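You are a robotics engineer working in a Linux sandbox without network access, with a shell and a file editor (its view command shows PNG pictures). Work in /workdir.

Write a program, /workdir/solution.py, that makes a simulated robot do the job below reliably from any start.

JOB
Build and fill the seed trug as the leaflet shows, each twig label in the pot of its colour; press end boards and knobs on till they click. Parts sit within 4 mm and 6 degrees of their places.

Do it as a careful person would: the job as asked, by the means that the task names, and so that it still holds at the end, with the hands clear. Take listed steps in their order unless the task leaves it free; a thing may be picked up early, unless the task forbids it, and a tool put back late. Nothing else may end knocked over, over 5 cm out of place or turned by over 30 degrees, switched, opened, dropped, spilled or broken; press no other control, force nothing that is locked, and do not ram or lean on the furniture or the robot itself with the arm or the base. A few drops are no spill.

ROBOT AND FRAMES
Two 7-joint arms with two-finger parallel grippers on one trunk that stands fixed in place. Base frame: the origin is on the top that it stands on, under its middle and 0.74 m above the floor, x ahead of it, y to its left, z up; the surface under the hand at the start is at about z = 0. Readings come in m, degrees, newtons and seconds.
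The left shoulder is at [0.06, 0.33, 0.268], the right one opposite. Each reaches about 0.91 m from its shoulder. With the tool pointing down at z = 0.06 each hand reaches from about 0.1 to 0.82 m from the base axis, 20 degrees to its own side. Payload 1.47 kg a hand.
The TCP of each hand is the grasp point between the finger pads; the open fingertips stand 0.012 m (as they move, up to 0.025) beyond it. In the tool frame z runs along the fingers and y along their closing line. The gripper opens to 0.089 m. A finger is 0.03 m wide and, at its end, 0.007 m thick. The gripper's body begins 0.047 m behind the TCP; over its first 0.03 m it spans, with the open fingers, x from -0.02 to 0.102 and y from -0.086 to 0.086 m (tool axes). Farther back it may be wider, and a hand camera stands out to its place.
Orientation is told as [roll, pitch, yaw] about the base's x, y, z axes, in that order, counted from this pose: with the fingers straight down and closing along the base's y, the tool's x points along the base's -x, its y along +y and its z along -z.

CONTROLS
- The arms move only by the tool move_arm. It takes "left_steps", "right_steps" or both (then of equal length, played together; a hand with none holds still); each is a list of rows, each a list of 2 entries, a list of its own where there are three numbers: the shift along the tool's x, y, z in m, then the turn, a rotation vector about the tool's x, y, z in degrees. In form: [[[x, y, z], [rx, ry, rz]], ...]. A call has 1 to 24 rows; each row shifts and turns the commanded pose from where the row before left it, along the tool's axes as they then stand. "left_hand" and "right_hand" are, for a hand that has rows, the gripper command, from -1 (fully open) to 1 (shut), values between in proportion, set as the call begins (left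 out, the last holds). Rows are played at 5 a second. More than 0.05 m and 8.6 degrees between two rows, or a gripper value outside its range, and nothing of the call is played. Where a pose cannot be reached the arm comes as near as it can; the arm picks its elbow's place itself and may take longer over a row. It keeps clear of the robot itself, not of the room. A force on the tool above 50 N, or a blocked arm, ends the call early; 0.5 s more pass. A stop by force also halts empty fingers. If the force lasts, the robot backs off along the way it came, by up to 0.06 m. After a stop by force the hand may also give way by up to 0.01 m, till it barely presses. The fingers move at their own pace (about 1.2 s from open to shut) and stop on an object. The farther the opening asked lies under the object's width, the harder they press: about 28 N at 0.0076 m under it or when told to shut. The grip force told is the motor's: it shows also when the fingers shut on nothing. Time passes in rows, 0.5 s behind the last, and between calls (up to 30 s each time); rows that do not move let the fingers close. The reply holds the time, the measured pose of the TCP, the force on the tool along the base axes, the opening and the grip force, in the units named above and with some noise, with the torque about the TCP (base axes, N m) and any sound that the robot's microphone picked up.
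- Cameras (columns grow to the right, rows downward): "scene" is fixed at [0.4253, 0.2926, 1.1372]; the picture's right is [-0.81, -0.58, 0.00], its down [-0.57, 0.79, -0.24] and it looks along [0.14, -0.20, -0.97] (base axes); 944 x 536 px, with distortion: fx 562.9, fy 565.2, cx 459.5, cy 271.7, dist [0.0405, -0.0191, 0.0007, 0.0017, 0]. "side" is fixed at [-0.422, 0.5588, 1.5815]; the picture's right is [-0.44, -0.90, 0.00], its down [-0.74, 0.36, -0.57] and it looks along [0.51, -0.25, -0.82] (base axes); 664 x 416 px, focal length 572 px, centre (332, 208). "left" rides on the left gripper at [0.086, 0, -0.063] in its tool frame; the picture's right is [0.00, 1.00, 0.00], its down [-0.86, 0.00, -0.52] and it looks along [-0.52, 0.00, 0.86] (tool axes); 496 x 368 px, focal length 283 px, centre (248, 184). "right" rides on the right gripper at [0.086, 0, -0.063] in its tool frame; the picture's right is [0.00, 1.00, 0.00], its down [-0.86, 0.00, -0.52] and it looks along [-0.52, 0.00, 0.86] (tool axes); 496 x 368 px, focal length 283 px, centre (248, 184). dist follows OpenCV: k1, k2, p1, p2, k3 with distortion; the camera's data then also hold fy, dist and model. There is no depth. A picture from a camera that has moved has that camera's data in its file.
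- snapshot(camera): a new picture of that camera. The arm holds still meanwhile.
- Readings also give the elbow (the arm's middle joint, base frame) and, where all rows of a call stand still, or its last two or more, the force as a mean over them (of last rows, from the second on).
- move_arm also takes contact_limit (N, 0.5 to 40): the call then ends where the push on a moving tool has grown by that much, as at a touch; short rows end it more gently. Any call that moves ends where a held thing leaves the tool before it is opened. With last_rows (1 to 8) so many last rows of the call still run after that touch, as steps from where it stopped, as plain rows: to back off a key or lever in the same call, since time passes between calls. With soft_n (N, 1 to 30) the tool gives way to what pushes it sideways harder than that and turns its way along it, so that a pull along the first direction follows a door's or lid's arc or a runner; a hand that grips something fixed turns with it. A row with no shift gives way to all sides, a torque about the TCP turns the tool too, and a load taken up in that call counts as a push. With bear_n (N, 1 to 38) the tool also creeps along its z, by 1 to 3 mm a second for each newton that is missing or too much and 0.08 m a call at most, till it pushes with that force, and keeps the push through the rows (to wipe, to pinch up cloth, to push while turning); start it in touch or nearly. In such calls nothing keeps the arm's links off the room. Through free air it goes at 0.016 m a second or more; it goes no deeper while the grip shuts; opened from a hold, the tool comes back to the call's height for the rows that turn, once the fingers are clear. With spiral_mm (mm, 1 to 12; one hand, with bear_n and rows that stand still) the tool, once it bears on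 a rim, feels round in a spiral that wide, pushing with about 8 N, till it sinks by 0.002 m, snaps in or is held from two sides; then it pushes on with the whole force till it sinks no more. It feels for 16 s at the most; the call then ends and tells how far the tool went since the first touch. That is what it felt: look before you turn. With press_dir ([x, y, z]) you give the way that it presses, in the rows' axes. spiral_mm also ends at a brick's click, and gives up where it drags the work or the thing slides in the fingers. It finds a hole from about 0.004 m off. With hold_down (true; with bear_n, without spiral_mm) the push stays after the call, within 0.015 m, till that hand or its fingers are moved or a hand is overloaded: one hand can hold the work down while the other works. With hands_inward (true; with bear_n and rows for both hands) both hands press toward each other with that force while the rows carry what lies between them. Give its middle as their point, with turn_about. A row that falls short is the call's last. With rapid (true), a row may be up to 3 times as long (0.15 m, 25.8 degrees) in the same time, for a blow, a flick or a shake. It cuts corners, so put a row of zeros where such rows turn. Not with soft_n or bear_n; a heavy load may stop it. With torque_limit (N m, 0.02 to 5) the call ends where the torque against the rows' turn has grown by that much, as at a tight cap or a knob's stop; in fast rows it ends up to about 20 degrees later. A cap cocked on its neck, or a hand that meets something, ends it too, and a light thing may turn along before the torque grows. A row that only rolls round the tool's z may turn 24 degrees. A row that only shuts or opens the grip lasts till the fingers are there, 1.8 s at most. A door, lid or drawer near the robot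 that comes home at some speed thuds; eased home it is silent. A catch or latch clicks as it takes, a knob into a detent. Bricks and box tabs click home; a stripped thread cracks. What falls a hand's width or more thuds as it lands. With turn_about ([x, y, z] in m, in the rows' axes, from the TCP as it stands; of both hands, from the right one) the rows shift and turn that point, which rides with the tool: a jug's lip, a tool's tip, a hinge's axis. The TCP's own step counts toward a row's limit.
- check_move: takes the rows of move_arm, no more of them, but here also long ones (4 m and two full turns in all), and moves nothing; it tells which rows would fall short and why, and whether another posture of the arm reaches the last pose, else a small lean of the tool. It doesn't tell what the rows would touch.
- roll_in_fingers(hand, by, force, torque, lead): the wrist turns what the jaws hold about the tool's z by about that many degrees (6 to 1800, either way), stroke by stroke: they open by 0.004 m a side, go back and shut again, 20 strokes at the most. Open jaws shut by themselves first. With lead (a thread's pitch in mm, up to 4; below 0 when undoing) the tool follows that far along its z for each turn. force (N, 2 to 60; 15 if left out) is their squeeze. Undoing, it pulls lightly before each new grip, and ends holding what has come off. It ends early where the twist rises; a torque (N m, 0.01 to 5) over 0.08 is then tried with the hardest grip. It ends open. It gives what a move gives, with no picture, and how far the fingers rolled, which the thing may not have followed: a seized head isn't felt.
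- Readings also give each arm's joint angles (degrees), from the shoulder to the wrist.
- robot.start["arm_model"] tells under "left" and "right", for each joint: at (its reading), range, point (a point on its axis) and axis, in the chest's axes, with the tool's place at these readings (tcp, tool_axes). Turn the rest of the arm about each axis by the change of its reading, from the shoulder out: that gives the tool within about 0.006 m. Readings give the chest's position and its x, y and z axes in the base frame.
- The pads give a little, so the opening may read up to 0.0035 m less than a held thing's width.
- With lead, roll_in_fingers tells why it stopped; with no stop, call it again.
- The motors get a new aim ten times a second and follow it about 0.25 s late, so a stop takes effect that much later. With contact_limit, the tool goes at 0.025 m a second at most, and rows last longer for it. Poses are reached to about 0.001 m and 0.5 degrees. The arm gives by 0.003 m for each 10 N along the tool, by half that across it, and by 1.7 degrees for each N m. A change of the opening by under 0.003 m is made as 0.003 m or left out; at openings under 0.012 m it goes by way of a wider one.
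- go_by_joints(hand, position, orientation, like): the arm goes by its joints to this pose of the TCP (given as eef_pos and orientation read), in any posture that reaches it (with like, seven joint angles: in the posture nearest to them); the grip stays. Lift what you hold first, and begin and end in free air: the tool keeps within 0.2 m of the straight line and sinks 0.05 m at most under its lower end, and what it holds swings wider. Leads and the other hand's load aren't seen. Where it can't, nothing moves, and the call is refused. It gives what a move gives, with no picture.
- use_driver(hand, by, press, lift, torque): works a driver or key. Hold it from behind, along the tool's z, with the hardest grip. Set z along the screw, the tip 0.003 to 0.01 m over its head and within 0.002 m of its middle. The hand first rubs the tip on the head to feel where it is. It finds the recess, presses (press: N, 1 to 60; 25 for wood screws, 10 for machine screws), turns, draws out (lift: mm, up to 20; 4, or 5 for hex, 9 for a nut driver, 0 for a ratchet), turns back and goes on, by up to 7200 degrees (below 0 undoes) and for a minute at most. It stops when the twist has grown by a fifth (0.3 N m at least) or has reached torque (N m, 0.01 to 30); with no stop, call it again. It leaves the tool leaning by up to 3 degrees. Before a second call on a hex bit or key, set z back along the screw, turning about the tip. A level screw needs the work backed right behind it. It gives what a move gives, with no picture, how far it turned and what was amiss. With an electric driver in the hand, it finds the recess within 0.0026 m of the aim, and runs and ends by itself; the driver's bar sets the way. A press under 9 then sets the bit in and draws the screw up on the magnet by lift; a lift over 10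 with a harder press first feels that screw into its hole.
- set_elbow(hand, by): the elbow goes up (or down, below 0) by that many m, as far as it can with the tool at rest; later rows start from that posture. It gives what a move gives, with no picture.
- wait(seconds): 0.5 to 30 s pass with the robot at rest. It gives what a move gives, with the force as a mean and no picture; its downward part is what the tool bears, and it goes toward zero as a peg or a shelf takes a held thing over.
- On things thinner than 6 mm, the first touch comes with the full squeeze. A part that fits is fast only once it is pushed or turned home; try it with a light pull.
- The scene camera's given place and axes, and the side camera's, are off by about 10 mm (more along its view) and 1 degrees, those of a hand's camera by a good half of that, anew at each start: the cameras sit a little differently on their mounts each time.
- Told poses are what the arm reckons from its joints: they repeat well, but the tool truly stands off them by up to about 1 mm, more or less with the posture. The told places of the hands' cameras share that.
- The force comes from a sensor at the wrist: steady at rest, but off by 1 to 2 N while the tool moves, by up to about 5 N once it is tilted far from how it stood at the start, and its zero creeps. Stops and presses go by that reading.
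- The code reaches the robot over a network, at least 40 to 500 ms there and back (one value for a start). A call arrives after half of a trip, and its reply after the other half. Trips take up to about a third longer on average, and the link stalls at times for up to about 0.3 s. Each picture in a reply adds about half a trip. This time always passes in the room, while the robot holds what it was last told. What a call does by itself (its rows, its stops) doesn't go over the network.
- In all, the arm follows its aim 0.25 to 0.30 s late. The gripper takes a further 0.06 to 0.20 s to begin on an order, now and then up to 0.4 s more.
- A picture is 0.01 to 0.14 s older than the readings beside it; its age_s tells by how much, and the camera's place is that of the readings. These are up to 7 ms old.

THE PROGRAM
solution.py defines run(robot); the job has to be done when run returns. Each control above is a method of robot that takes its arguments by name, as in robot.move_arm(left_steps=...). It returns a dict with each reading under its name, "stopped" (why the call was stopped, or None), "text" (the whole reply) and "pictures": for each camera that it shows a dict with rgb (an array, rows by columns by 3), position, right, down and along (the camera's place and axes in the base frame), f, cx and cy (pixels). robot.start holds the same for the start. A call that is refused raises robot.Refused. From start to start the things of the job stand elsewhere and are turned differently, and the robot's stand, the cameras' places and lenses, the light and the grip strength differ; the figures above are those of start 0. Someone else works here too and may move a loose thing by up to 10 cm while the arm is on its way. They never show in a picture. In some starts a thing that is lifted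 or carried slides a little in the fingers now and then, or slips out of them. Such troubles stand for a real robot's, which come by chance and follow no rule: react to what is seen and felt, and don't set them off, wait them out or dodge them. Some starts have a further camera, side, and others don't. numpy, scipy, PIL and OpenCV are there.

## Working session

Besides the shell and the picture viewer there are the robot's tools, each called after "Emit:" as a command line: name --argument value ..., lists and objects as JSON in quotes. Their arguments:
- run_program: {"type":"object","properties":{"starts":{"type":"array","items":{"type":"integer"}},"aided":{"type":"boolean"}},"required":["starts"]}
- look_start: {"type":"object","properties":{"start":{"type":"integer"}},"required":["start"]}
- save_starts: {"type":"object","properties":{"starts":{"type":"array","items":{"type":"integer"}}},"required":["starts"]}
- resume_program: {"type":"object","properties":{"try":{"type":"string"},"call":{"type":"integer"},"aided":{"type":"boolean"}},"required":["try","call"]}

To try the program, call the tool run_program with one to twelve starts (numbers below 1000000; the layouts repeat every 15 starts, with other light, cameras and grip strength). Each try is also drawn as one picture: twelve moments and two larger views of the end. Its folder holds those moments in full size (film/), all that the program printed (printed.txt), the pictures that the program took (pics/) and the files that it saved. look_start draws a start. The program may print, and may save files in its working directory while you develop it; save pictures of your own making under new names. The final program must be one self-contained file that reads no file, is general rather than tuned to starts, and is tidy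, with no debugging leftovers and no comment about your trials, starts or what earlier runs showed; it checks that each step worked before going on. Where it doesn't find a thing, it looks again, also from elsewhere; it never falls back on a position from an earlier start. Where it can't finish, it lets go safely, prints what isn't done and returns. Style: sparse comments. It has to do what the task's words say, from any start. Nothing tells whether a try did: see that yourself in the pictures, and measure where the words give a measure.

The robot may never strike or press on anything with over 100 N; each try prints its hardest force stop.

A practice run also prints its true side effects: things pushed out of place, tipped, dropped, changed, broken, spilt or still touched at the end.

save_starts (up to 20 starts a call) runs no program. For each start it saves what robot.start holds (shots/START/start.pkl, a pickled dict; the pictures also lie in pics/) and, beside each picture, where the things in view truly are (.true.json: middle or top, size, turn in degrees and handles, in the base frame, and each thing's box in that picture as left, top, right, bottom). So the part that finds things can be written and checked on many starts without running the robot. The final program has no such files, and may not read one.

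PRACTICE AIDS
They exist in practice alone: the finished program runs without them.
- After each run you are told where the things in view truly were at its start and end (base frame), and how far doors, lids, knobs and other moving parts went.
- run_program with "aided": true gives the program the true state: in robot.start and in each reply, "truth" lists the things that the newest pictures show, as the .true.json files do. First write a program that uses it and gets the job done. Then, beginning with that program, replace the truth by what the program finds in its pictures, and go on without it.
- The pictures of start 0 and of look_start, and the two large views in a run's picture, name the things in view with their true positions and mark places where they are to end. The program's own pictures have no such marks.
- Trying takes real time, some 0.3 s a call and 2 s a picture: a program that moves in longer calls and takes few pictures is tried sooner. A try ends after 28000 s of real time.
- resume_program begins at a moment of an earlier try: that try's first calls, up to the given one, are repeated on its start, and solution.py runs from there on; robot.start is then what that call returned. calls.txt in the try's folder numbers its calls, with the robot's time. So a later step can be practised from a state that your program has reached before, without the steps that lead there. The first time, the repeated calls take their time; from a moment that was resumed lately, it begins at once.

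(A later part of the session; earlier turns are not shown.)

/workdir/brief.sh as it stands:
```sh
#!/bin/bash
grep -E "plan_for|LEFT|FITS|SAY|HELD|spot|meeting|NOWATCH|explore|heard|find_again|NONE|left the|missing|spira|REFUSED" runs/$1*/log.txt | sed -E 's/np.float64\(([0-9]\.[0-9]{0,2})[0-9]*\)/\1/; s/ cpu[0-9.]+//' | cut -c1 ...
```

```bash
cd /workdir && cat src/60_bench.py
```

```text
# ---------------------------------------------------------------- knowing where things are

NEEDED = {FLOOR: 1, LEAFLET: 1, PLATE: 1, END_RACK: 1, SLAT_RACK: 1, HANDLE: 1, HOLDER: 1, POT: 6, KNOB: 2}
TALL = {LEAFLET: 265, END_RACK: 155, HOLDER: 95}


def nearest_turn(pose, shape, like):
    """Of the poses at which the shape looks the same, the one turned least from `like`."""
    rest = pose[:3, :3].T @ like[:3, :3]
    yaw = np.degrees(np.arctan2(rest[1, 0] - rest[0, 1], rest[0, 0] + rest[1, 1]))
    return pose @ turn("z", shape.repeat * round(yaw / shape.repeat) if shape.repeat else yaw)


def camera_poses(target, distances, heights):
    """Tool poses from all round that have the target a little above the middle of the hand camera's picture."""
    return np.array([flat(*target, bearing) @ turn("y", 270 - height) @ turn("z", roll)
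                     @ shift(z=-distance) @ turn("x", -9) @ inverse(LENS)
                     for bearing in range(0, 360, 15) for height in heights for roll in (90, -90)
                     for distance in distances])


class Bench:
    """The table with all that is on it, the cameras and the hands."""

    def __init__(self, robot):
        self.robot, self.state = robot, robot.start
        self.hands = [Hand(self, name) for name in HANDS]
        self.scene = Camera()
        self.things, self.lost = [], []
        self.berth, self.clicks = 0.045, 0

    def all_of(self, shape):
        return [thing for thing in self.things if thing.shape is shape]

    def taken(self, *but):
        return join([thing.boxes() for thing in self.things if thing not in but])

    def obstacles(self, *but):
        """The room that things take, and all the room that one not yet found might take."""
        heights = [TALL.get(shape, 50) for shape in self.missing()]
        heights += [max(50, thing.whole().boxes.corners()[..., 2].max() / MM) for thing in self.lost]
        return self.taken(*but) + WALLS + (block(*np.ravel(TABLE) / MM, 0, max(heights)) if heights else Boxes())

    def clutter(self, *but):
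        """The obstacles and the robot's fixed parts."""
        return join([self.obstacles(*but), MAST, *[hand.arm.column for hand in self.hands]])

    def body(self):
        return join([MAST, *[hand.body() for hand in self.hands]])

    def picture(self, hand=None):
        name = hand.name if hand else "scene"
        picture = self.robot.snapshot(camera=name)["pictures"][name]
        if not hand:
            return View(picture, self.scene, self.body().grown(0.01))
        return View(picture, hand.camera, join([MAST, hand.arm.column, hand.other.body(),
                                                finger_boxes(hand.opening).at(hand.pose)]).grown(1.2 * MM))

    def viewpoints(self, hand, points, distances, heights, merit, but, others, screen):
        """Postures from which the hand's camera sees the points, as (merit, hand, joints), the best first.

        The arm keeps clear of the boxes in `others`; those in `screen` stand in its light.
        """
        poses = camera_poses((points.min(0) + points.max(0)) / 2, distances, heights)
        poses = np.concatenate([poses, [hand.pose]])
        joints, fine = hand.arm.solve(poses)
        tool, obstacles = hand_boxes(FULL_OPENING) + finger_boxes(0.02), self.obstacles()
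        fine &= joints[:, 3] > 45
        fine[fine] = room(tool, poses[fine], obstacles) >= self.berth
        poses, joints = poses[fine], joints[fine]
        if not len(poses):
            return []
        elbow_room = hand.robot_room(joints, tool, others)
        fine = (hand.arm_room(joints, obstacles) >= self.berth) & (elbow_room > 0.035)
        lenses = poses @ LENS
        seen = (points - lenses[:, None, :3, 3]) @ lenses[:, :3, :3]
        across, down = seen[..., 0] / seen[..., 2], seen[..., 1] / seen[..., 2]
        framed = (seen[..., 2] > 0.05) & (abs(across) < 0.8) & (down > -0.58) & (down < 0.55)
        framed &= (down < 0.12) | (abs(across) < 0.33)
        worth = framed * (0.2 / np.maximum(seen[..., 2], 0.15)) ** 0.5
        way = abs(joints - hand.joints).max(1)
        bonus = merit(lenses) * (1 - way / 1200) * np.where(way < 25, 1.1, 1.0) * (0.7 + 5 * elbow_room)
        bonus /= 1 + hand.dislike(joints)
        hiding = solids([thing for thing in self.things if thing not in but]) + screen + MAST
        likely = [k for k in np.argsort(-worth.mean(1) * bonus) if fine[k]][:150]
        scores = {k: (worth[k] * ~hiding.hide(lenses[k, :3, 3], points)).mean() * bonus[k] for k in likely}
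        chosen = []
        for k in sorted(scores, key=lambda k: -scores[k]):
            if scores[k] > 0.02 and all(abs(joints[k] - joints[other]).max() > 35 for other in chosen):
                chosen.append(k)
        return [(scores[k], hand, joints[k]) for k in chosen[:5]]

    def go_to_look(self, viewpoints):
        """Brings a hand to the best of the viewpoints that it can get to; returns that hand, or None."""
        viewpoints = sorted(viewpoints, key=lambda viewpoint: -viewpoint[0])
        for k, (_, hand, joints) in enumerate(viewpoints + viewpoints[:2]):
            with contextlib.suppress(Barred):
                hand.prepare_fingers(FULL_OPENING)
                hand.travel(joints, thorough=k >= len(viewpoints))
                return hand
        return None

    def look_at(self, points, distances=(0.24, 0.32, 0.42), heights=(45, 60, 75), merit=lambda lenses: 1.0,
                hands=None, but=()):
        """A picture of the points by the free hand that sees them best."""
        others = {hand: hand.other.body_to_stay() for hand in hands or self.hands if not hand.held}
        hand = self.go_to_look([viewpoint for hand, other in others.items() for viewpoint
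                                in self.viewpoints(hand, points, distances, heights, merit, but, other, other)])
        if not hand:
            raise Barred("no place to look from")
        return self.picture(hand)

    def sweep(self, order):
        """Pictures of one patch of the table after another, from above and then from lower down."""
        patch = grid((-0.12, 0.13), (-0.12, 0.13), 0.04, [0.02])
        for heights in ((65, 80, 90), (40, 55)):
            for points in sorted((centre + patch for centre in grid((0.15, 0.9), (-0.25, 0.26), 0.24)), key=order):
                with contextlib.suppress(Barred):
                    yield self.look_at(points, (0.3, 0.38, 0.48), heights)

    def place_by_sight(self, thing, views, slack=RESTING):
        """Fits a thing and its load to the views: True if they bear it out, False if not, None if it hardly shows."""
        before = thing.pose
        if support(views, thing.with_load(), self.things)[1] < 12:
            return None
        thing.move(by_its_ends(views, thing))
        fit(views, {thing: slack}, self.things, (6, 4, 2.5, 1.5))
        share, count = support(views, thing.with_load(), self.things)
        if share > 0.5 and count > 8:
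            return True
        thing.move(before)
        return False

    def seems_perched(self, thing, views):
        """Whether the views bear out a cocked or perched pose much better than the one believed."""
        believed, share = thing.pose, support(views, [thing], self.things)[0]
        if share > 0.75:
            return False
        thing.move(perched_pose(views, thing.whole(), believed))
        fit(views, {thing: PERCHED}, self.things, (6, 4, 2.5, 1.5))
        gain = support(views, [thing], self.things)[0] - share
        off = apply(thing.pose - believed, thing.shape.heart)
        thing.move(believed)
        return gain > 0.2 and np.linalg.norm(off) > 0.0045

    def find_again(self, thing, views, near=True):
        """Searches the views for a thing that no longer stands where it did."""
        before = thing.pose
        covered = self.taken(*thing.with_load())
        rest = turn("z", -yaw_of(before)) @ shift(*-before[:2, 3]) @ before
        for view in views:
            pose, score = view.find(thing.whole(), rest, covered, before[:3, 3] if near else None)
            if score > 0.5:
                thing.move(nearest_turn(pose, thing.shape, before))
                if self.place_by_sight(thing, views):
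                    return True
                thing.move(before)
        return False

    def notice(self, views):
        """Brings what is believed up to date with the views; returns the things that they bear out."""
        seen = []
        for thing in self.things:
            if not thing.carrier and all(hand.held is not thing for hand in self.hands):
                before, distance = thing.pose, min(apart(view.pose, thing.pose) for view in views)
                there = self.place_by_sight(thing, views, NUDGED)
                if there or (there is False and self.find_again(thing, views)):
                    seen += thing.with_load()
                    if distance > thing.seen_from + 0.05 and apart(before, thing.pose) < 0.005:
                        thing.move(before)
                    else:
                        thing.seen_from = distance
        for thing in seen:
            if thing.shape in PAINTED:
                thing.tints += [tint for view in views for tint in view.tint(thing, solids(self.things, thing))]
        return seen

    def take_stock(self, view, shapes=NEEDED):
        """Adds the things that are still missing and show in the view."""
        for shape in shapes:
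            while shape in self.missing():
                rest = shift(z=PLATE_STAND if shape is PLATE else 0)
                thing = Thing(shape, rest)
                for part, place in STOCK.get(shape, []):
                    Thing(part, place, thing)
                pose, score = view.find(thing.whole(), rest, self.taken().grown(2 * MM))
                if score < (0.72 if shape.radius < 0.05 or shape is HANDLE else 0.5):
                    break
                thing.move(pose)
                self.things += thing.with_load()

    def missing(self):
        return [shape for shape, count in NEEDED.items() if len(self.all_of(shape)) < count]

    def forget(self, thing):
        self.things = [other for other in self.things if other not in thing.with_load()]

    def lose(self, thing):
        thing.rest_on(None)
        self.forget(thing)
        self.lost.append(thing)

    def free_seats(self, shape):
        return [(rack, seat) for rack in self.things for part, seat in STOCK.get(rack.shape, [])
                if part is shape and all(apart(rack.pose @ seat, thing.pose) > 0.015 for thing in rack.load)]

    def spot(self, thing, views, around, seats):
        """Fits a lost thing to the views in every way in which it may lie; returns the best (share, pose, carrier)."""
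        shape, covered, things = thing.whole(), self.taken(), self.things + thing.with_load()
        guesses = [(carrier.pose @ seat, NUDGED, carrier) for carrier, seat in self.free_seats(thing.shape) + seats]
        guesses += [(view.find(shape, rest, covered, around)[0], RESTING, None)
                    for rest in RESTS.get(thing.shape, [np.eye(4)]) for view in views[-2:]]
        if thing.shape in RESTS:
            guesses += [(pose, SETTLED, None) for pose in tumbled_poses(views, shape, around, self.things)]
            guesses += [(perched_pose(views, shape, carrier.pose @ seat), PERCHED, carrier) for carrier, seat in seats]
        found = [(0.0, thing.pose, None)]
        for pose, slack, carrier in guesses:
            if pose is not None:
                thing.move(pose)
                fit(views, {thing: slack}, things, (8, 6, 4, 2.5, 1.5))
                share, count = support(views, thing.with_load(), things)
                others = [other for other in self.things if other.shape is not HOLDER and other is not carrier]
                share -= solids(others).contain(apply(thing.pose, shape.skin()[0])).mean()
                share -= 0.08 * (slack is SETTLED) + 0.15 * (slack is PERCHED)
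                found.append((share * count / (count + 10), thing.pose, carrier))
        return max(found, key=lambda one: one[0])

    def search_round(self, thing, around, seats):
        """Looks for a lost thing round a spot, from one side after another; True once it is borne out from close by."""
        def novelty(lenses):
            sights = [unit(lenses[:, :3, 3] - around) @ unit(view.eye - around) for view in views]
            return 0.2 + ramp(np.max(sights, 0), 0.97, 0.6) if views else 1.0

        views, patch = [], around + grid((-0.1, 0.11), (-0.1, 0.11), 0.04, [0.02])
        for heights in ((75, 90), (45, 60), (45, 60), (30, 45)):
            with contextlib.suppress(Barred):
                views.append(self.look_at(patch, (0.26, 0.32, 0.4), heights, novelty))
                self.notice(views[-1:])
                share, pose, _ = self.spot(thing, views, around, seats) if len(views) > 1 else (0, None, None)
                if share > 0.4:
                    thing.move(pose)
                    views.append(self.look_at(outline_points(thing), (0.2, 0.26, 0.34), (35, 50, 65), novelty))
                    share, pose, carrier = self.spot(thing, views, around, seats)
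                if share > 0.56:
                    ways_up = [pose, pose @ shift(z=0.02) @ turn("y", 180)] if thing.shape is KNOB else [pose]
                    thing.move(max(ways_up, key=lambda up: sum(view.hollowness(up, self.taken()) for view in views)))
                    thing.rest_on(carrier)
                    return True
        return False

    def locate(self, thing, seats):
        """Searches for a lost thing, first round where it was last and then all over the table."""
        before = thing.pose
        last = apply(before, thing.shape.heart) * [1, 1, 0]

        def spots():
            yield last
            for view in self.sweep(lambda points: np.linalg.norm(points.mean(0) - last)):
                self.notice([view])
                found = [view.find(thing.whole(), rest, self.taken()) for rest in RESTS.get(thing.shape, [np.eye(4)])]
                pose, score = max(found, key=lambda one: one[1])
                if score > 0.55:
                    yield apply(pose, thing.shape.heart) * [1, 1, 0]

        if not any(self.search_round(thing, around, seats) for around in spots()):
            thing.move(before)
            raise Stuck(f"the {thing} was not found")
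        if thing.shape in (PLATE, HANDLE) and lean_of(thing.pose) > 120:
            thing.move(thing.pose @ shift(z=thing.shape.edges["point"][:, 2].max()) @ turn("x", 180))
        thing.move(nearest_turn(thing.pose, thing.shape, before))
        self.lost.remove(thing)
        self.things += thing.with_load()

    def make_sure_of(self, shape):
        """Finds a large thing anew with a hand's camera, first where it is believed to be; returns the view."""
        guesses = self.all_of(shape)
        for guess in guesses:
            self.forget(guess)

        def looks():
            for guess in guesses:
                front = guess.pose[:3, :3] @ (LEAFLET_FACE[:3, 2] if shape is LEAFLET else UP)
                with contextlib.suppress(Barred):
                    yield self.look_at(outline_points(guess), (0.38, 0.46, 0.54), (45, 60, 75),
                                       lambda lenses: ramp(-lenses[:, :3, 2] @ front, 0.4, 0.9))
            yield from self.sweep(lambda points: abs(points[:, 0].mean() - 0.5))

        for view in looks():
            self.take_stock(view, [shape])
            if self.all_of(shape):
                return view
        raise Trouble(f"the {shape.name} was not found")

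    def register(self, view, anchor):
        """Nudges a view whose camera is not yet set right till the anchor shows where it is believed to be."""
        def spread(some, scale):
            return some @ twist(CHANCE.normal(size=(len(some), 6)) * MOUNTING * scale / 2)

        sharp = anchor.whole()
        sharp.edges["depth"][::2] /= 3
        turned = np.array([anchor.pose @ turn("z", yaw) for yaw in range(-6, 7, 3)])
        shifts = grid((-0.06, 0.06), (-0.06, 0.06), 0.007, np.linspace(-0.04, 0.04, 9))
        seen = Thing(anchor.shape, best_pose({view: view.free_of(view.body)}, sharp, turned, shifts, spread)[0])
        fit([view], {seen: 2 * MOUNTING}, [seen], (8, 6, 4, 3, 2))
        view.nudge = view.nudge @ inverse(view.pose) @ anchor.pose @ inverse(seen.pose) @ view.pose
        return support([view], [anchor], [anchor])[0] > 0.6

    def calibrate(self, overview):
        """Sets the cameras right on their mounts by looking at the floor from several sides."""
        floor = self.all_of(FLOOR)[0]
        views, points = [], outline_points(floor)
        for hand in self.hands:
            own = []

            def novelty(lenses):
                likeness = [np.einsum("nij,ij->n", lenses[:, :3, :3], view.told[:3, :3]) for view in own]
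                return 3.2 - np.max(likeness, 0).clip(0.3) if own else 1.0

            for _ in range(3):
                own.append(self.look_at(points, (0.27, 0.34, 0.42), (50, 65, 80), novelty, [hand], [floor]))
            views += own
        views = [view for view in [*views, overview] if self.register(view, floor)]
        cameras = [hand.camera for hand in self.hands]
        fit(views, {floor: RESTING * 2}, [floor], (2, 6, 4, 3, 2, 1.5), cameras + [self.scene])
        good = [view for view in views if support([view], [floor], [floor])[0] > 0.6
                and abs(untwist(view.nudge) / POSTURE).max() < 5]
        return views if all(sum(view.camera is camera for view in good) == 3 for camera in cameras) else None

    def adjust(self, views):
        """Refines the cameras' mounts and all places together."""
        fit(views, {thing: RESTING for thing in self.things if not thing.carrier}, self.things, (6, 6, 4, 3, 2, 1.5),
            [hand.camera for hand in self.hands] + [self.scene])

    def right_way_round(self, floor, views):
        """The floor's pose with its back toward +y: by its grain, or else toward the leaflet or away from the robot."""
        grain = np.concatenate([[0.0], *[view.grain(floor.pose, solids(self.things, floor)) for view in views]]).mean()
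        facing = floor.pose[:3, 1] @ (self.all_of(LEAFLET)[0].pose[:3, 1] + [1, 0, 0])
        return floor.pose @ turn("z", 0 if grain + 0.015 * np.sign(facing) > 0 else 180)

    def survey(self):
        """Finds every part, first in the scene camera's picture and then with the hands' cameras."""
        for hand in self.hands:
            hand.glide(raised(hand.pose, max(0.4 - hand.pose[2, 3], 0.01)), 0.03)
            hand.repose(hand.aloft)
            hand.repose(hand.parked)
        overview = self.picture()
        self.take_stock(overview)
        reading = self.make_sure_of(LEAFLET)
        for attempt in range(3):
            if attempt or not self.all_of(FLOOR):
                self.make_sure_of(FLOOR)
            views = self.calibrate(overview)
            if views:
                break
            for hand in self.hands:
                hand.park()
            overview = self.picture()
        else:
            raise Trouble("the cameras could not be set right on the floor")
        self.things = self.all_of(FLOOR) + self.all_of(LEAFLET)
        for view in reversed(views):
            self.take_stock(view)
        self.adjust(views)
        self.berth = 0.02
        facing = self.right_way_round(self.all_of(FLOOR)[0], views)
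        views.insert(0, reading)
        seen = [thing for view in views if view is not overview for thing in self.notice([view])]

        def well_seen(points):
            hiding = solids(self.things)
            return np.any([view.frames(points, 15) & ~(hiding + view.body).hide(view.eye, points) for view in views], 0)

        sweep = (view for _ in range(2) for view in self.sweep(lambda points: well_seen(points).mean()))
        for _ in range(80):
            unseen = [thing for thing in self.things
                      if thing not in seen or (thing.shape in PAINTED and not thing.tints)]
            if any(thing.shape is LEAFLET for thing in unseen):
                view = self.make_sure_of(LEAFLET)
                seen += self.all_of(LEAFLET)
            elif unseen:
                thing = unseen[0].carrier or unseen[0]
                view = self.look_at(outline_points(*thing.with_load()), but=thing.with_load())
                seen += self.notice([view])
                if thing not in seen:
                    self.forget(thing)
            elif self.missing():
                view = next(sweep, None)
                if not view:
                    break
                seen += self.notice([view])
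            else:
                self.adjust(views)
                for floor in self.all_of(FLOOR):
                    floor.move(nearest_turn(floor.pose, FLOOR, facing))
                return self.name_colours()
            self.take_stock(view)
            views.append(view)
        raise Trouble("not found: " + ", ".join(shape.name for shape in self.missing()))

    def name_colours(self):
        for shape in PAINTED:
            things = self.all_of(shape)
            tints = [np.average([t[1:] for t in thing.tints], 0, [t[0] for t in thing.tints]) for thing in things]
            misses = np.linalg.norm(np.array(tints)[:, None] - list(PAINTS.values()), axis=2)
            for k, paint in zip(*linear_sum_assignment(misses ** 2)):
                things[k].colour = list(PAINTS)[paint]


def outline_points(*things):
    return np.concatenate([apply(thing.pose, thing.shape.edges["point"][:90 // len(things)]) for thing in things])
```

```bash
cd /workdir && cat src/40_sight.py
```

```text
# ---------------------------------------------------------------- seeing

TABLE = ((-0.14, 1.1), (-0.46, 0.46))
TABLE_TOP = block(0, 20, -380, 380, -1, 0).at([shift(x) for x in np.arange(-0.04, 0.96, 0.02)])
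LOOKALIKES = {"wood": ("dark",), "any": SURFACES, "red": ("ruddy",), "ruddy": ("red",), "green": ("sage",),
              "sage": ("green",), "white": ("pale",), "pale": ("white",), "soil": ("dark",)}
RESTING = np.array([0.02, 0.02, 0.0002, 0.001, 0.001, 0.2])
NUDGED = np.array([0.003, 0.003, 0.0002, 0.001, 0.001, 0.03])
MOUNTING = np.array([0.008, 0.008, 0.012, 0.017, 0.017, 0.017])
POSTURE = np.array([0.0006, 0.0006, 0.0006, 0.0015, 0.0015, 0.0015])
SETTLED = np.array([0.003, 0.003, 0.003, 0.06, 0.06, 0.06])
PERCHED = np.array([0.003, 0.003, 0.003, 0.3, 0.3, 0.3])
GRIPPED = np.array([0.004, 0.0005, 0.004, 0.004, 0.06, 0.004])


def ramp(values, zero, one):
    return np.clip((values - zero) / (one - zero), 0, 1)


def blurred(image, size):
    return cv2.blur(image.astype(np.float32), (size, size))


def grid(xs, ys, step, heights=(0.0,)):
    z, y, x = np.meshgrid(heights, np.arange(*ys, step), np.arange(*xs, step), indexing="ij")
    return np.stack([x.ravel(), y.ravel(), z.ravel()], 1)


class Camera:
    """What is learned about a camera: how it sits on its mount, and how it shows the table's blue."""

    def __init__(self):
        self.pose = np.eye(4)
        self.table = None


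class View:
    """One picture, with the robot's body as it stood then."""

    def __init__(self, picture, camera, body):
        self.camera, self.body, self.nudge = camera, body, np.eye(4)
        self.told = shift(*picture["position"])
        axes = np.transpose([picture["right"], picture["down"], picture["along"]])
        self.told[:3, :3] = Rotation.from_matrix(axes).as_matrix()
        self.lens = np.array([[picture["f"], 0, picture["cx"] - 0.5],
                              [0, picture.get("fy", picture["f"]), picture["cy"] - 0.5], [0, 0, 1]])
        rgb = np.asarray(picture["rgb"], np.float32)
        self.size = np.array(rgb.shape[1::-1])
        if "dist" in picture:
            maps = cv2.initUndistortRectifyMap(self.lens, np.array(picture["dist"], float), None, self.lens,
                                               tuple(self.size), cv2.CV_32FC1)
            rgb = cv2.remap(rgb, *maps, cv2.INTER_CUBIC, borderMode=cv2.BORDER_REPLICATE).clip(0, 255)
        self.rgb = rgb
        logs = np.log(cv2.GaussianBlur(rgb, (0, 0), 0.8) + 2)
        if camera.table is None:
            spots = grid((0.15, 0.85), (-0.3, 0.3), 0.01)
            colours = self.read(logs, self.project(spots[self.frames(spots)]))
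            blue = colours[:, 2] - colours[:, 0]
            camera.table = np.median(colours[blue > np.percentile(blue, 80) - 0.15], 0)
        self.logs = logs - camera.table
        self.surfaces = self.sort_surfaces()

    def sort_surfaces(self):
        r, g, b = self.logs.transpose(2, 0, 1)
        red, warm, light = r - g, r - b, (r + g + b) / 3
        timber = ramp(warm, 0.55, 0.7) * ramp(red, 0.1, 0.2) * ramp(red, 1.0, 0.8)
        other = ramp(np.hypot(red, b - g), 0.12, 0.25)
        other = np.maximum(other, ramp(light, -0.7, -1.0))
        pale = ramp(warm, 0.25, 0.38) * ramp(warm, 0.78, 0.65) * ramp(light, -1.0, -0.7) * ramp(red, 0.05, 0.14)
        ink = (cv2.dilate(light, np.ones((7, 7))) - light > 0.5) & (cv2.dilate(pale, np.ones((7, 7))) > 0.5)
        printed = ramp(blurred(ink, 25), 0.03, 0.1) * ramp(blurred(other < 0.25, 25), 0.3, 0.15)
        layers = [0 * r, other, other, timber, pale,
                  ramp(g - (r + b) / 2, 0.09, 0.15) * ramp(red, 0.2, 0.1),
                  timber * ramp(light, 0.0, -0.2), ramp(red, 0.6, 0.8) * ramp(b - g, 0.25, 0.1),
                  ramp(warm, 0.15, 0.4) * ramp(light, -0.35, -0.65) * ramp(red, 0.95, 0.7) * ramp(red, -0.1, 0.1),
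                  ramp(blurred(printed, 70), 0.5, 0.7)]
        for paint in PAINTS.values():
            likeness = (red + 1j * (b - g)) / complex(*paint)
            depth = ramp(abs(likeness), 0.45, 0.65) * ramp(abs(likeness), 2.0, 1.6)
            layers.append(depth * ramp(abs(np.angle(likeness)) * min(np.hypot(*paint) + 0.15, 1), 0.42, 0.25))
        return np.array([(255 * layer).astype(np.uint8) for layer in layers])

    @property
    def pose(self):
        return self.told @ self.camera.pose @ self.nudge

    @property
    def eye(self):
        return self.pose[:3, 3]

    def project(self, points):
        rays = apply(inverse(self.pose), points) @ self.lens.T
        return rays[..., :2] / np.maximum(rays[..., 2:], 1e-3)

    def frames(self, points, margin=4):
        pixels = self.project(points)
        ahead = apply(inverse(self.pose), points)[..., 2] > 0.02
        return ahead & ((pixels > margin) & (pixels < self.size - 1 - margin)).all(-1)

    @staticmethod
    def read(image, pixels):
        x, y = np.rint(pixels).astype(int).T
        return image[y.clip(0, image.shape[0] - 1), x.clip(0, image.shape[1] - 1)]

    def free_of(self, boxes):
        """A mask of the pixels that these boxes do not cover."""
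        mask = np.ones(self.size[::-1], np.uint8)
        corners = boxes.corners()
        ahead = apply(inverse(self.pose), corners)[..., 2] > 0.004
        for pixels, keep in zip(self.project(corners), ahead):
            if keep.sum() > 2:
                cv2.fillConvexPoly(mask, cv2.convexHull(pixels[keep].clip(-20000, 20000).astype(np.int32)), 0)
        mask[[0, -1]] = mask[:, [0, -1]] = 0
        return mask

    def outline(self, shape, poses, mask, samples):
        """For each pose, at how many samples the shape's colour ends on its outline, and out of how many."""
        edges = shape.edges[shape.edges["surface"] > 0][:samples]
        relative = (inverse(self.pose) @ poses).astype(np.float32)
        eyes = -(relative[:, None, :3, 3] @ relative[:, :3, :3])[:, 0]
        first, second = (eyes @ face.T > (face * edges["point"]).sum(1) for face in edges["faces"].transpose(1, 0, 2))
        pose, sample = np.nonzero(first != second)
        cameras = (self.lens.astype(np.float32) @ relative[:, :3])[pose]
        shown, free = [], 1
        for offset in (-edges["depth"][:, None], np.maximum(edges["depth"][:, None], 0.005)):
            points = np.c_[edges["point"] + edges["out"] * offset, np.ones(len(edges))].astype(np.float32)
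            rays = np.einsum("nij,nj->in", cameras, points[sample])
            x, y = (rays[:2] / np.maximum(rays[2], 1e-4) + 0.5).clip(0, self.size[:, None] - 1).astype(int)
            shown.append(self.surfaces[edges["surface"][sample], y, x] / 255)
            free = free * mask[y, x]
        found = np.bincount(pose, free * shown[0] * (1 - 0.8 * shown[1]), len(poses))
        return found, np.bincount(pose, 0.35 + 0.65 * free, len(poses))

    def find(self, shape, rest, covered, around=None, within=0.14):
        """Where the shape shows best, resting on the table as `rest` does, and how well."""
        mask = self.free_of(self.body + covered)
        step = 0.006 if shape.name == LEAFLET.name else 0.004
        spots = grid(*TABLE, step) if around is None else grid(*np.add.outer(around[:2], (-within, within)), step)
        heart = apply(rest, shape.heart)
        hearts = spots + heart * UP
        pixels = self.project(hearts)
        standing = lean_of(rest) < 1
        shows = self.read(self.surfaces[shape.heart_surface if standing else SURFACES.index("any")], pixels) > 70
        spots = spots[self.frames(hearts) & shows & (self.read(mask, pixels) > 0)]
        centred = shift(-heart[0], -heart[1]) @ rest
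        turn_step = np.degrees(1.7 * step / max(shape.radius, 0 if standing else 0.045))
        yaws = np.arange(0, (shape.repeat if standing else 360) or 1, turn_step)
        turned = np.array([turn("z", yaw) @ centred for yaw in yaws])
        if shape.name == LEAFLET.name and len(spots):
            turned = turned[turned[:, :3, :3] @ LEAFLET_FACE[:3, 2] @ unit(self.eye - np.median(spots, 0)) > 0.5]

        def spread(some, scale):
            turns = CHANCE.normal(size=(len(some), 1)) * np.radians(turn_step) * scale * 0.6 * (len(yaws) > 1)
            some[:, :3, :3] = Rotation.from_rotvec(turns * UP).as_matrix() @ some[:, :3, :3]
            some[:, :2, 3] += CHANCE.normal(size=(len(some), 2)) * step * scale * 0.6
            return some

        return best_pose({self: mask}, shape, turned, spots, spread)

    def misfits(self, surface, things):
        """For each pixel, how much it speaks against a part that is not among the things having this surface there."""
        like = [SURFACES.index(name) for name in LOOKALIKES.get(SURFACES[surface], ())] + [surface]
        alike = [thing for thing in things if np.isin(thing.edges()["surface"], like).any()]
        on_table = 1 - self.free_of(TABLE_TOP)
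        unknown, bare = (self.free_of(self.body + join(thing.boxes().grown(2 * MM) for thing in some)) & on_table
                         for some in (alike, things))
        shows = cv2.morphologyEx((self.surfaces[surface] > 128) & unknown, cv2.MORPH_OPEN, np.ones((3, 3)))
        return np.minimum(np.sqrt(cv2.distanceTransform(1 - shows, cv2.DIST_L2, 3) / 30), np.where(bare, 1.0, 0.4))

    def visible_edges(self, thing, others):
        """The thing's edge samples that show in this view, and which of them lie on its outline."""
        edges = placed(thing.edges(), thing.pose)
        sight = unit(self.eye - edges["point"])
        facing = np.einsum("nij,nj->ni", edges["faces"], sight) > 0
        outline = facing[:, 0] != facing[:, 1]
        keep = (outline | (facing[:, 0] & edges["sharp"])) & self.frames(edges["point"], 6)
        keep &= (abs((sight * edges["along"]).sum(1)) < 0.95) & (edges["surface"] != SURFACES.index("soil"))
        edges, outline, sight = edges[keep], outline[keep], sight[keep]
        lifted = edges["point"] + 0.3 * MM * edges["out"] + MM * sight
        keep = ~(thing.solid() + others + self.body).hide(self.eye, lifted)
        return edges[keep], outline[keep]

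    def tint(self, thing, others):
        """The colour of the thing's paint as (weight, red, blue), if it shows."""
        points = apply(thing.pose, PAINTED[thing.shape])
        points = points[self.frames(points)]
        points = points[~(others + self.body).hide(self.eye, points)]
        if len(points) < len(PAINTED[thing.shape]) / 3:
            return []
        r, g, b = self.read(self.logs, self.project(points)).T
        return [(len(points) / np.linalg.norm(points[0] - self.eye) ** 4, np.median(r - g), np.median(b - g))]

    def hollowness(self, pose, others):
        """How much darker than its rim the middle of a knob's underside shows; 0 if that cannot be seen."""
        rings = apply(pose, [[apply(turn("z", yaw), (r, 0, 0)) for yaw in range(0, 360, 30)] for r in (0.002, 0.007)])
        if (unit(self.eye - pose[:3, 3]) @ pose[:3, 2] > -0.4 or not self.frames(rings).all()
                or (others + self.body).hide(self.eye, rings[0]).any()):
            return 0.0
        middle, rim = (np.median(self.read(self.logs[..., 0], self.project(ring))) for ring in rings)
        return rim - middle - 0.3

    def grain(self, pose, others):
        """Samples of how much browner the floor shows on the streaks of its grain than straight across from them."""
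        pairs = [apply(pose, STREAKS * [1, side, 1]) for side in (1, -1)]
        shows = np.all([self.frames(points) & ~(others + self.body).hide(self.eye, points) for points in pairs], 0)
        on, opposite = (self.read(self.logs, self.project(points)) @ [1, 0, -1] for points in pairs)
        return (on - opposite)[shows]

    def bare_table(self):
        """Spots on the table, and how far round each of them it shows bare."""
        spots = grid(*TABLE, 0.005)
        bare = (self.read(self.surfaces[SURFACES.index("any")], self.project(spots)) < 60) & self.frames(spots)
        bare = np.pad(bare.reshape(len(np.unique(spots[:, 1])), -1).astype(np.uint8), 1)
        return spots, 0.005 * cv2.distanceTransform(cv2.medianBlur(bare, 3), cv2.DIST_L2, 5)[1:-1, 1:-1].ravel()

    def match(self, edges, outline, reach):
        """Where the picture has an edge within reach of each sample: pixels, normals and weights."""
        pixels = self.project(edges["point"])
        along = unit(self.project(edges["point"] + MM * edges["along"]) - pixels)
        normals = along[:, ::-1] * [-1, 1]
        outward = self.project(edges["point"] + MM * edges["out"]) - pixels
        normals *= np.where((outward * normals).sum(1) < 0, -1, 1)[:, None]
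        offsets = np.arange(-reach - 2, reach + 2.01, 0.5)
        line = pixels[:, None] + normals[:, None] * offsets[:, None]
        profile = np.mean([cv2.remap(self.rgb, (line + along[:, None] * k).astype(np.float32), None, cv2.INTER_CUBIC,
                                     borderMode=cv2.BORDER_REPLICATE) for k in (-1, 0, 1)], 0)
        slope = np.linalg.norm(profile[:, 4:-2] - profile[:, 2:-4], axis=2)
        strength = slope[:, 1:-1] / (25 + profile[:, 4:-4].mean(2))
        peaks = (slope[:, 1:-1] >= slope[:, 2:]) & (slope[:, 1:-1] > slope[:, :-2])
        x, y = np.rint(line).clip(0, self.size - 1).astype(int).transpose(2, 0, 1)
        own = self.surfaces[edges["surface"][:, None], y, x] / 255
        fits = 0.15 + (own[:, :-8] - own[:, 8:]).clip(0) * outline[:, None]
        scores = np.sqrt(strength.clip(0)) * peaks * fits * np.exp(-(offsets[4:-4] / reach) ** 2)
        rows, best = np.arange(len(edges)), scores.argmax(1)
        a, b, c = (slope[rows, best + k] for k in range(3))
        found = offsets[4:-4][best] + (0.25 * (a - c) / (a - 2 * b + c - 1e-9)).clip(-0.5, 0.5)
        weights = ramp(strength[rows, best], 0.04, 0.25) * peaks[rows, best]
        return pixels + normals * found[:, None], normals, weights


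def outline_scores(masks, shape, poses, samples):
    """How well the shape's outline shows at each pose, in the free parts of the views."""
    parts = np.array_split(poses, len(poses) * samples // 100000 + 1)
    found, count = np.sum([np.hstack([view.outline(shape, part, mask, samples) for part in parts])
                           for view, mask in masks.items()], 0)
    return found / (count + 1)


def by_its_ends(views, thing):
    """The handle's sides look alike wherever it lies along them: its pose, slid if its ends clearly show elsewhere."""
    if thing.shape is not HANDLE:
        return thing.pose
    slides = np.arange(-0.11, 0.111, 0.002)
    poses = np.array([thing.pose @ shift(slide) for slide in slides])
    scores = sum(np.dot([1, -0.6], view.outline(HANDLE, poses, view.free_of(view.body), None)) for view in views)
    return poses[scores.argmax()] if scores.max() > scores[abs(slides) < 0.005].max() + 4.5 else thing.pose


def best_pose(masks, shape, turned, shifts, spread):
    """The pose, near one of the turned poses after one of the shifts, at which the outline shows best, and how well."""
    if not len(turned) or not len(shifts):
        return None, 0.0

    def scores(some, samples):
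        return outline_scores(masks, shape, some, samples)

    def best(some, samples, keep):
        return some[np.argsort(-scores(some, samples))[:keep]]

    def moved(poses, by):
        poses[..., :3, 3] += by
        return poses

    total = (shape.edges["surface"] > 0).sum()
    samples = min(total, max(24, total // 12, 1500000 // len(turned) // len(shifts)))
    rough = np.array([scores(moved(np.tile(pose, (len(shifts), 1, 1)), shifts), samples) for pose in turned])
    i, j = np.unravel_index(np.argsort(-rough, None)[:4000], rough.shape)
    poses = best(moved(turned[i], shifts[j]), min(total, max(300, total // 3)), 60)
    for scale, keep in ((1.0, 20), (0.6, 8), (0.3, 1)):
        poses = best(np.concatenate([poses, spread(np.repeat(poses, 400 // len(poses), 0), scale)]), total, keep)
    return poses[0], scores(poses, total)[0]


def perched_pose(views, shape, seat):
    """The pose, cocked or perched near a seat, at which the shape shows best."""
    heart, swing = shift(*shape.heart), min(0.35, 0.024 / shape.size)

    def spread(some, scale, step=0.002):
        noise = CHANCE.normal(size=(len(some), 6)) * np.repeat([step, swing / 3], 3) * scale
        return some @ heart @ twist(noise) @ inverse(heart)

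    shifts = grid((-0.012, 0.013), (-0.012, 0.013), 0.004, np.arange(0, 0.03, 0.004))
    masks = {view: view.free_of(view.body) for view in views}
    return best_pose(masks, shape, spread(np.tile(seat, (50, 1, 1)), 3, 0), shifts, spread)[0]


def tumbled_poses(views, shape, spot, things):
    """Different poses near the spot, turned any way, at which the shape shows best in the views."""
    points, surfaces = shape.skin()
    middle = (points.min(0) + points.max(0)) / 2
    points = points - middle
    sizes = np.sqrt((np.cross(points[:, None], np.eye(3)) ** 2).sum(2).mean(0))
    maps = {surface: [view.misfits(surface, things) for view in views] for surface in set(surfaces)}
    masks = {view: view.free_of(view.body) for view in views}
    flips = np.array([turn(axis, angle) for axis in "xyz" for angle in (90, 180, 270)])

    def misfit(surface, where):
        return np.mean([view.read(misfits, view.project(where)).T for view, misfits in zip(views, maps[surface])], 0)

    def best(poses, keep, spacing, sharp):
        world = points @ poses[:, :3, :3].transpose(0, 2, 1) + poses[:, None, :3, 3]
        lowest = world[..., 2].min(1)
        costs = sum(misfit(surface, world[:, surfaces == surface]).sum(1) for surface in maps) / len(points)
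        costs += np.maximum(lowest, -50 * lowest) + 0.3 * np.linalg.norm(poses[:, :2, 3] - spot[:2], axis=1)
        if sharp:
            costs -= 0.6 * outline_scores(masks, shape, poses @ shift(*-middle), 200)
        chosen, order = [], np.argsort(costs)
        while len(order) and len(chosen) < keep:
            chosen.append(order[0])
            order = order[abs(world[order, :12] - world[order[0], :12]).max((1, 2)) > spacing]
        return poses[chosen]

    def favourites(ranked, count):
        return ranked[(len(ranked) * CHANCE.random(count) ** 2).astype(int)]

    cloud = spot + CHANCE.uniform((-0.17, -0.17, 0), (0.17, 0.17, 0.12), (200000, 3))
    anchors = np.concatenate([CHANCE.choice(np.flatnonzero(surfaces == one), 30000 // len(maps)) for one in maps])
    poses = twist(np.c_[0 * points[anchors], Rotation.random(len(anchors), CHANCE).as_rotvec()])
    for surface in maps:
        own, ranked = surfaces[anchors] == surface, cloud[np.argsort(misfit(surface, cloud))]
        poses[own, :3, 3] = favourites(ranked[:int(len(cloud) * sizes.max() ** 2)], own.sum())
    poses[:, :3, 3] -= np.einsum("nij,nj->ni", poses[:, :3, :3], points[anchors])
    poses = best(poses, 200, 0.01, False)
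    for k, step in enumerate(np.geomspace(0.02, 0.001, 14)):
        noise = CHANCE.normal(size=(3000, 6)) * np.r_[1, 1, 1, 1 / sizes] * step * CHANCE.random((3000, 1))
        varied = [favourites(poses, 3000) @ twist(noise), *poses[:20, None] @ flips]
        poses = best(np.concatenate([poses, *varied]), 200 - 12 * k, 0.006, k > 3)
    return best(poses, 8, 0.009, True) @ shift(*-middle)


def solids(things, but=None):
    return join([thing.solid().grown(MM) for thing in things if thing is not but])


def leverage(frame, points, pulls):
    pulls = pulls @ frame[:3, :3]
    return np.c_[pulls, np.cross(apply(inverse(frame), points), pulls)]


def fit(views, slack, things, reaches=(4, 3, 2, 1.5), cameras=(), axes=None):
    """Moves each thing in `slack`, within its slack, till the edges of it and its load lie on those in the views.

    The listed cameras are set right on their mounts as well. The slack counts along the base's axes, or in the
    frames in `axes`.
    """
    unknowns = [*slack, *cameras, *views]
    place = {unknown: slice(6 * k, 6 * k + 6) for k, unknown in enumerate(unknowns)}
    stiffness = np.concatenate([*slack.values(), *[MOUNTING] * len(cameras), *[POSTURE] * len(views)]) ** -2.0
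    moved = np.concatenate([np.zeros(6 * len(slack)), *[untwist(camera.pose) for camera in cameras],
                            *[untwist(view.nudge) for view in views]])

    def frame_of(thing):
        return (axes or {}).get(thing, shift(*apply(thing.pose, thing.shape.heart)))

    owners = {part: thing for thing in sorted(slack, key=lambda t: -len(t.with_load())) for part in thing.with_load()}
    for reach in reaches:
        matches = []
        for part, owner in owners.items():
            others = solids(things, part)
            for view in views:
                edges, outline = view.visible_edges(part, others)
                use = outline | (reach < 5)
                if use.sum() > 2:
                    found = view.match(edges[use], outline[use], reach)
                    matches.append((view, part, owner, apply(inverse(part.pose), edges["point"][use]), *found))
        for _ in range(4):
            normal, pull = np.diag(stiffness), -stiffness * moved
            for view, part, owner, local, pixels, normals, weights in matches:
                points = apply(part.pose, local)
                here, seen = view.project(points), apply(inverse(view.pose), points)
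                misses = ((pixels - here) * normals).sum(1)
                pulls = np.c_[normals * view.lens[0, 0], -((here - view.lens[:2, 2]) * normals).sum(1)] / seen[:, 2:]
                pulls = pulls @ view.pose[:3, :3].T
                rows = {owner: leverage(frame_of(owner), points, pulls), view: -leverage(view.pose, points, pulls)}
                if view.camera in cameras:
                    rows[view.camera] = rows[view]
                weights = weights / (1 + (misses / (0.3 * reach)) ** 2) ** 2 / 0.7 ** 2
                index = np.r_[tuple(place[unknown] for unknown in rows)]
                jacobian = np.hstack(list(rows.values()))
                normal[np.ix_(index, index)] += jacobian.T * weights @ jacobian
                pull[index] += jacobian.T @ (weights * misses)
            step = np.linalg.solve(normal, pull)
            moved += step
            poses = {part: frame_of(owner) @ twist(step[place[owner]]) @ inverse(frame_of(owner)) @ part.pose
                     for part, owner in owners.items()}
            for part, pose in poses.items():
                part.pose = pose
            for camera in cameras:
                camera.pose = camera.pose @ twist(step[place[camera]])
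            for view in views:
                view.nudge = view.nudge @ twist(step[place[view]])


def support(views, parts, things):
    """The share of the parts' outlines that the views bear out, and the number of samples that this rests on."""
    hits = []
    for part, view in itertools.product(parts, views):
        edges, outline = view.visible_edges(part, solids(things, part))
        edges = edges[outline & (edges["surface"] > 0)]
        if len(edges):
            near = max(1.2, 1.1 * MM * view.lens[0, 0] / apart(view.pose, part.pose))
            pixels, normals, weights = view.match(edges, np.ones(len(edges), bool), np.ceil(2 * near))
            misses = abs(((pixels - view.project(edges["point"])) * normals).sum(1))
            x, y = np.rint(pixels - 2 * normals).clip(0, view.size - 1).astype(int).T
            hits.append((misses < near) & (weights > 0.15) & (view.surfaces[edges["surface"], y, x] > 60))
    hits = np.concatenate([[], *hits])
    return (hits.mean() if len(hits) else 0.0), len(hits)
```

```bash
cd /workdir && cat t_v.py lab.py && ./brief.sh 042_start113 | head -30; python3 t_v.py 042_start113 7 11 13 15 17
```

```text
"""t_v.py RUN call[:after] ...  overlays the belief (at that call, or at a later picture) on the pictures"""
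from lab import *
r=Run(sys.argv[1]); ims=[]; S=float(os.environ.get('S',1.3))
for c in sys.argv[2:]:
    c,_,w=c.partition(':'); v=r.view(int(c),w if w=='final' else int(w) if w and w!='x' else None)
    ims.append(draw(v,[] if w=='x' else r.bench.things,1.0 if v.size[0]>600 else S))
sheet(ims,'v/a.png',cols=int(os.environ.get('C',2)) if len(ims)>1 else 1)
import sys,time,json,glob,pickle,os
exec(open('/workdir/main.py').read()); exec(open('/workdir/dev/00_log.py').read())
from PIL import Image
from tools import load_cam,sheet
ST0=pickle.load(open('/workdir/shots/0/start.pkl','rb'))
def body_of(st,q=None):
    out=[MAST]
    for h in HANDS:
        arm=Arm(st['arm_model'][h],st['chest position'])
        j=st[h+'_joint angles'] if q is None else q[h]
        out+=arm.links(j)+[arm.column,hand_boxes(FULL_OPENING).at(arm.tool(j))]
    return join(out)
def draw(view,things,S=1.0,crop=None,gamma=0.75,body=False):
    im=cv2.resize((255*(view.rgb/255)**gamma).astype(np.uint8),None,fx=S,fy=S,interpolation=cv2.INTER_CUBIC)
    if body:
        m=cv2.resize(view.free_of(view.body),im.shape[1::-1],interpolation=cv2.INTER_NEAREST)
        im[cv2.morphologyEx(m,cv2.MORPH_GRADIENT,np.ones((2,2)))>0]=(255,255,0)
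    for t in things:
        e,o=view.visible_edges(t,solids(things,t))
        for u,k in zip((view.project(e['point'])+.5)*S-.5,o):
            cv2.circle(im,(int(round(u[0])),int(round(u[1]))),int(S>=1.9),(255,0,255) if k else (0,255,255),-1)
    if crop: im=im[max(0,int(crop[1]*S)):int(crop[3]*S),max(0,int(crop[0]*S)):int(crop[2]*S)]
    return im
class Run:
    """Replays the pictures of a run offline."""
    class Refused(Exception): pass
    def __init__(s,name):
        s.dir=glob.glob(f'/workdir/runs/{name}*')[0]; s.snaps,s.final=pickle.load(open(s.dir+'/snaps.pkl','rb')); s.start=ST0
        s.files=sorted(f for f in glob.glob(s.dir+'/pics/*.png') if not os.path.basename(f).startswith('000'))
        s.files.sort(key=lambda f:int(os.path.basename(f).split('_')[0])); s.calls=sorted(s.snaps); s.files=s.files[-len(s.calls):]; s.bench=Bench(s)
    def snapshot(s,camera): return {'pictures':{camera:load_cam(s.files[s.calls.index(s.call)])}}
    def view(s,call,world=None):
        s.call=call; name,d=s.snaps[call]; b=s.bench
        if world!='keep': _thaw(b,d if world is None else s.final if world=='final' else s.snaps[world][1])
        b.state=d['state']
        return _pic(b,next((h for h in b.hands if h.name==name),None))
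def residuals(pairs,things,round_=False,reach=2.5):
    """pairs: (view,thing). Prints the median outward miss (mm) of each edge."""
    G={}
    for v,t in pairs:
        e,o=v.visible_edges(t,solids(things,t))
        if not len(e): continue
        px,n,w=v.match(e,o,reach); d=np.linalg.norm(e['point']-v.eye,axis=1)
        m=((px-v.project(e['point']))*n).sum(1)*d/v.lens[0,0]*1e3; l=placed(e,inverse(t.pose))
        for q,al,f,oo,mm,ww,dd in zip(l['point']*1e3,l['along'],l['faces'],o,m,w,d):
            if ww<.3 or dd>.4: continue
            if round_: key=('ring' if abs(al[2])<.01 else 'side',round(float(q[2]),1),round(float(np.hypot(*q[:2])),1),'out' if oo else 'in')
            else: key=tuple('*' if abs(a)>.1 else str(round(abs(x) if i<2 else x,1)) for i,(x,a) in enumerate(zip(q,al)))+('out' if oo else 'in',)
            G.setdefault(key,[]).append(mm)
    for k in sorted(G):
        if len(G[k])>=10: print(k,len(G[k]),'%.2f ±%.2f'%(np.median(G[k]),1.5*np.median(abs(G[k]-np.median(G[k])))),end=' ; ')
    print()
__all__=[k for k in list(globals()) if not k.startswith('__')]
 11 take_stock missing ['leaflet']
 13 take_stock missing ['leaflet']
 15 take_stock missing ['leaflet']
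```

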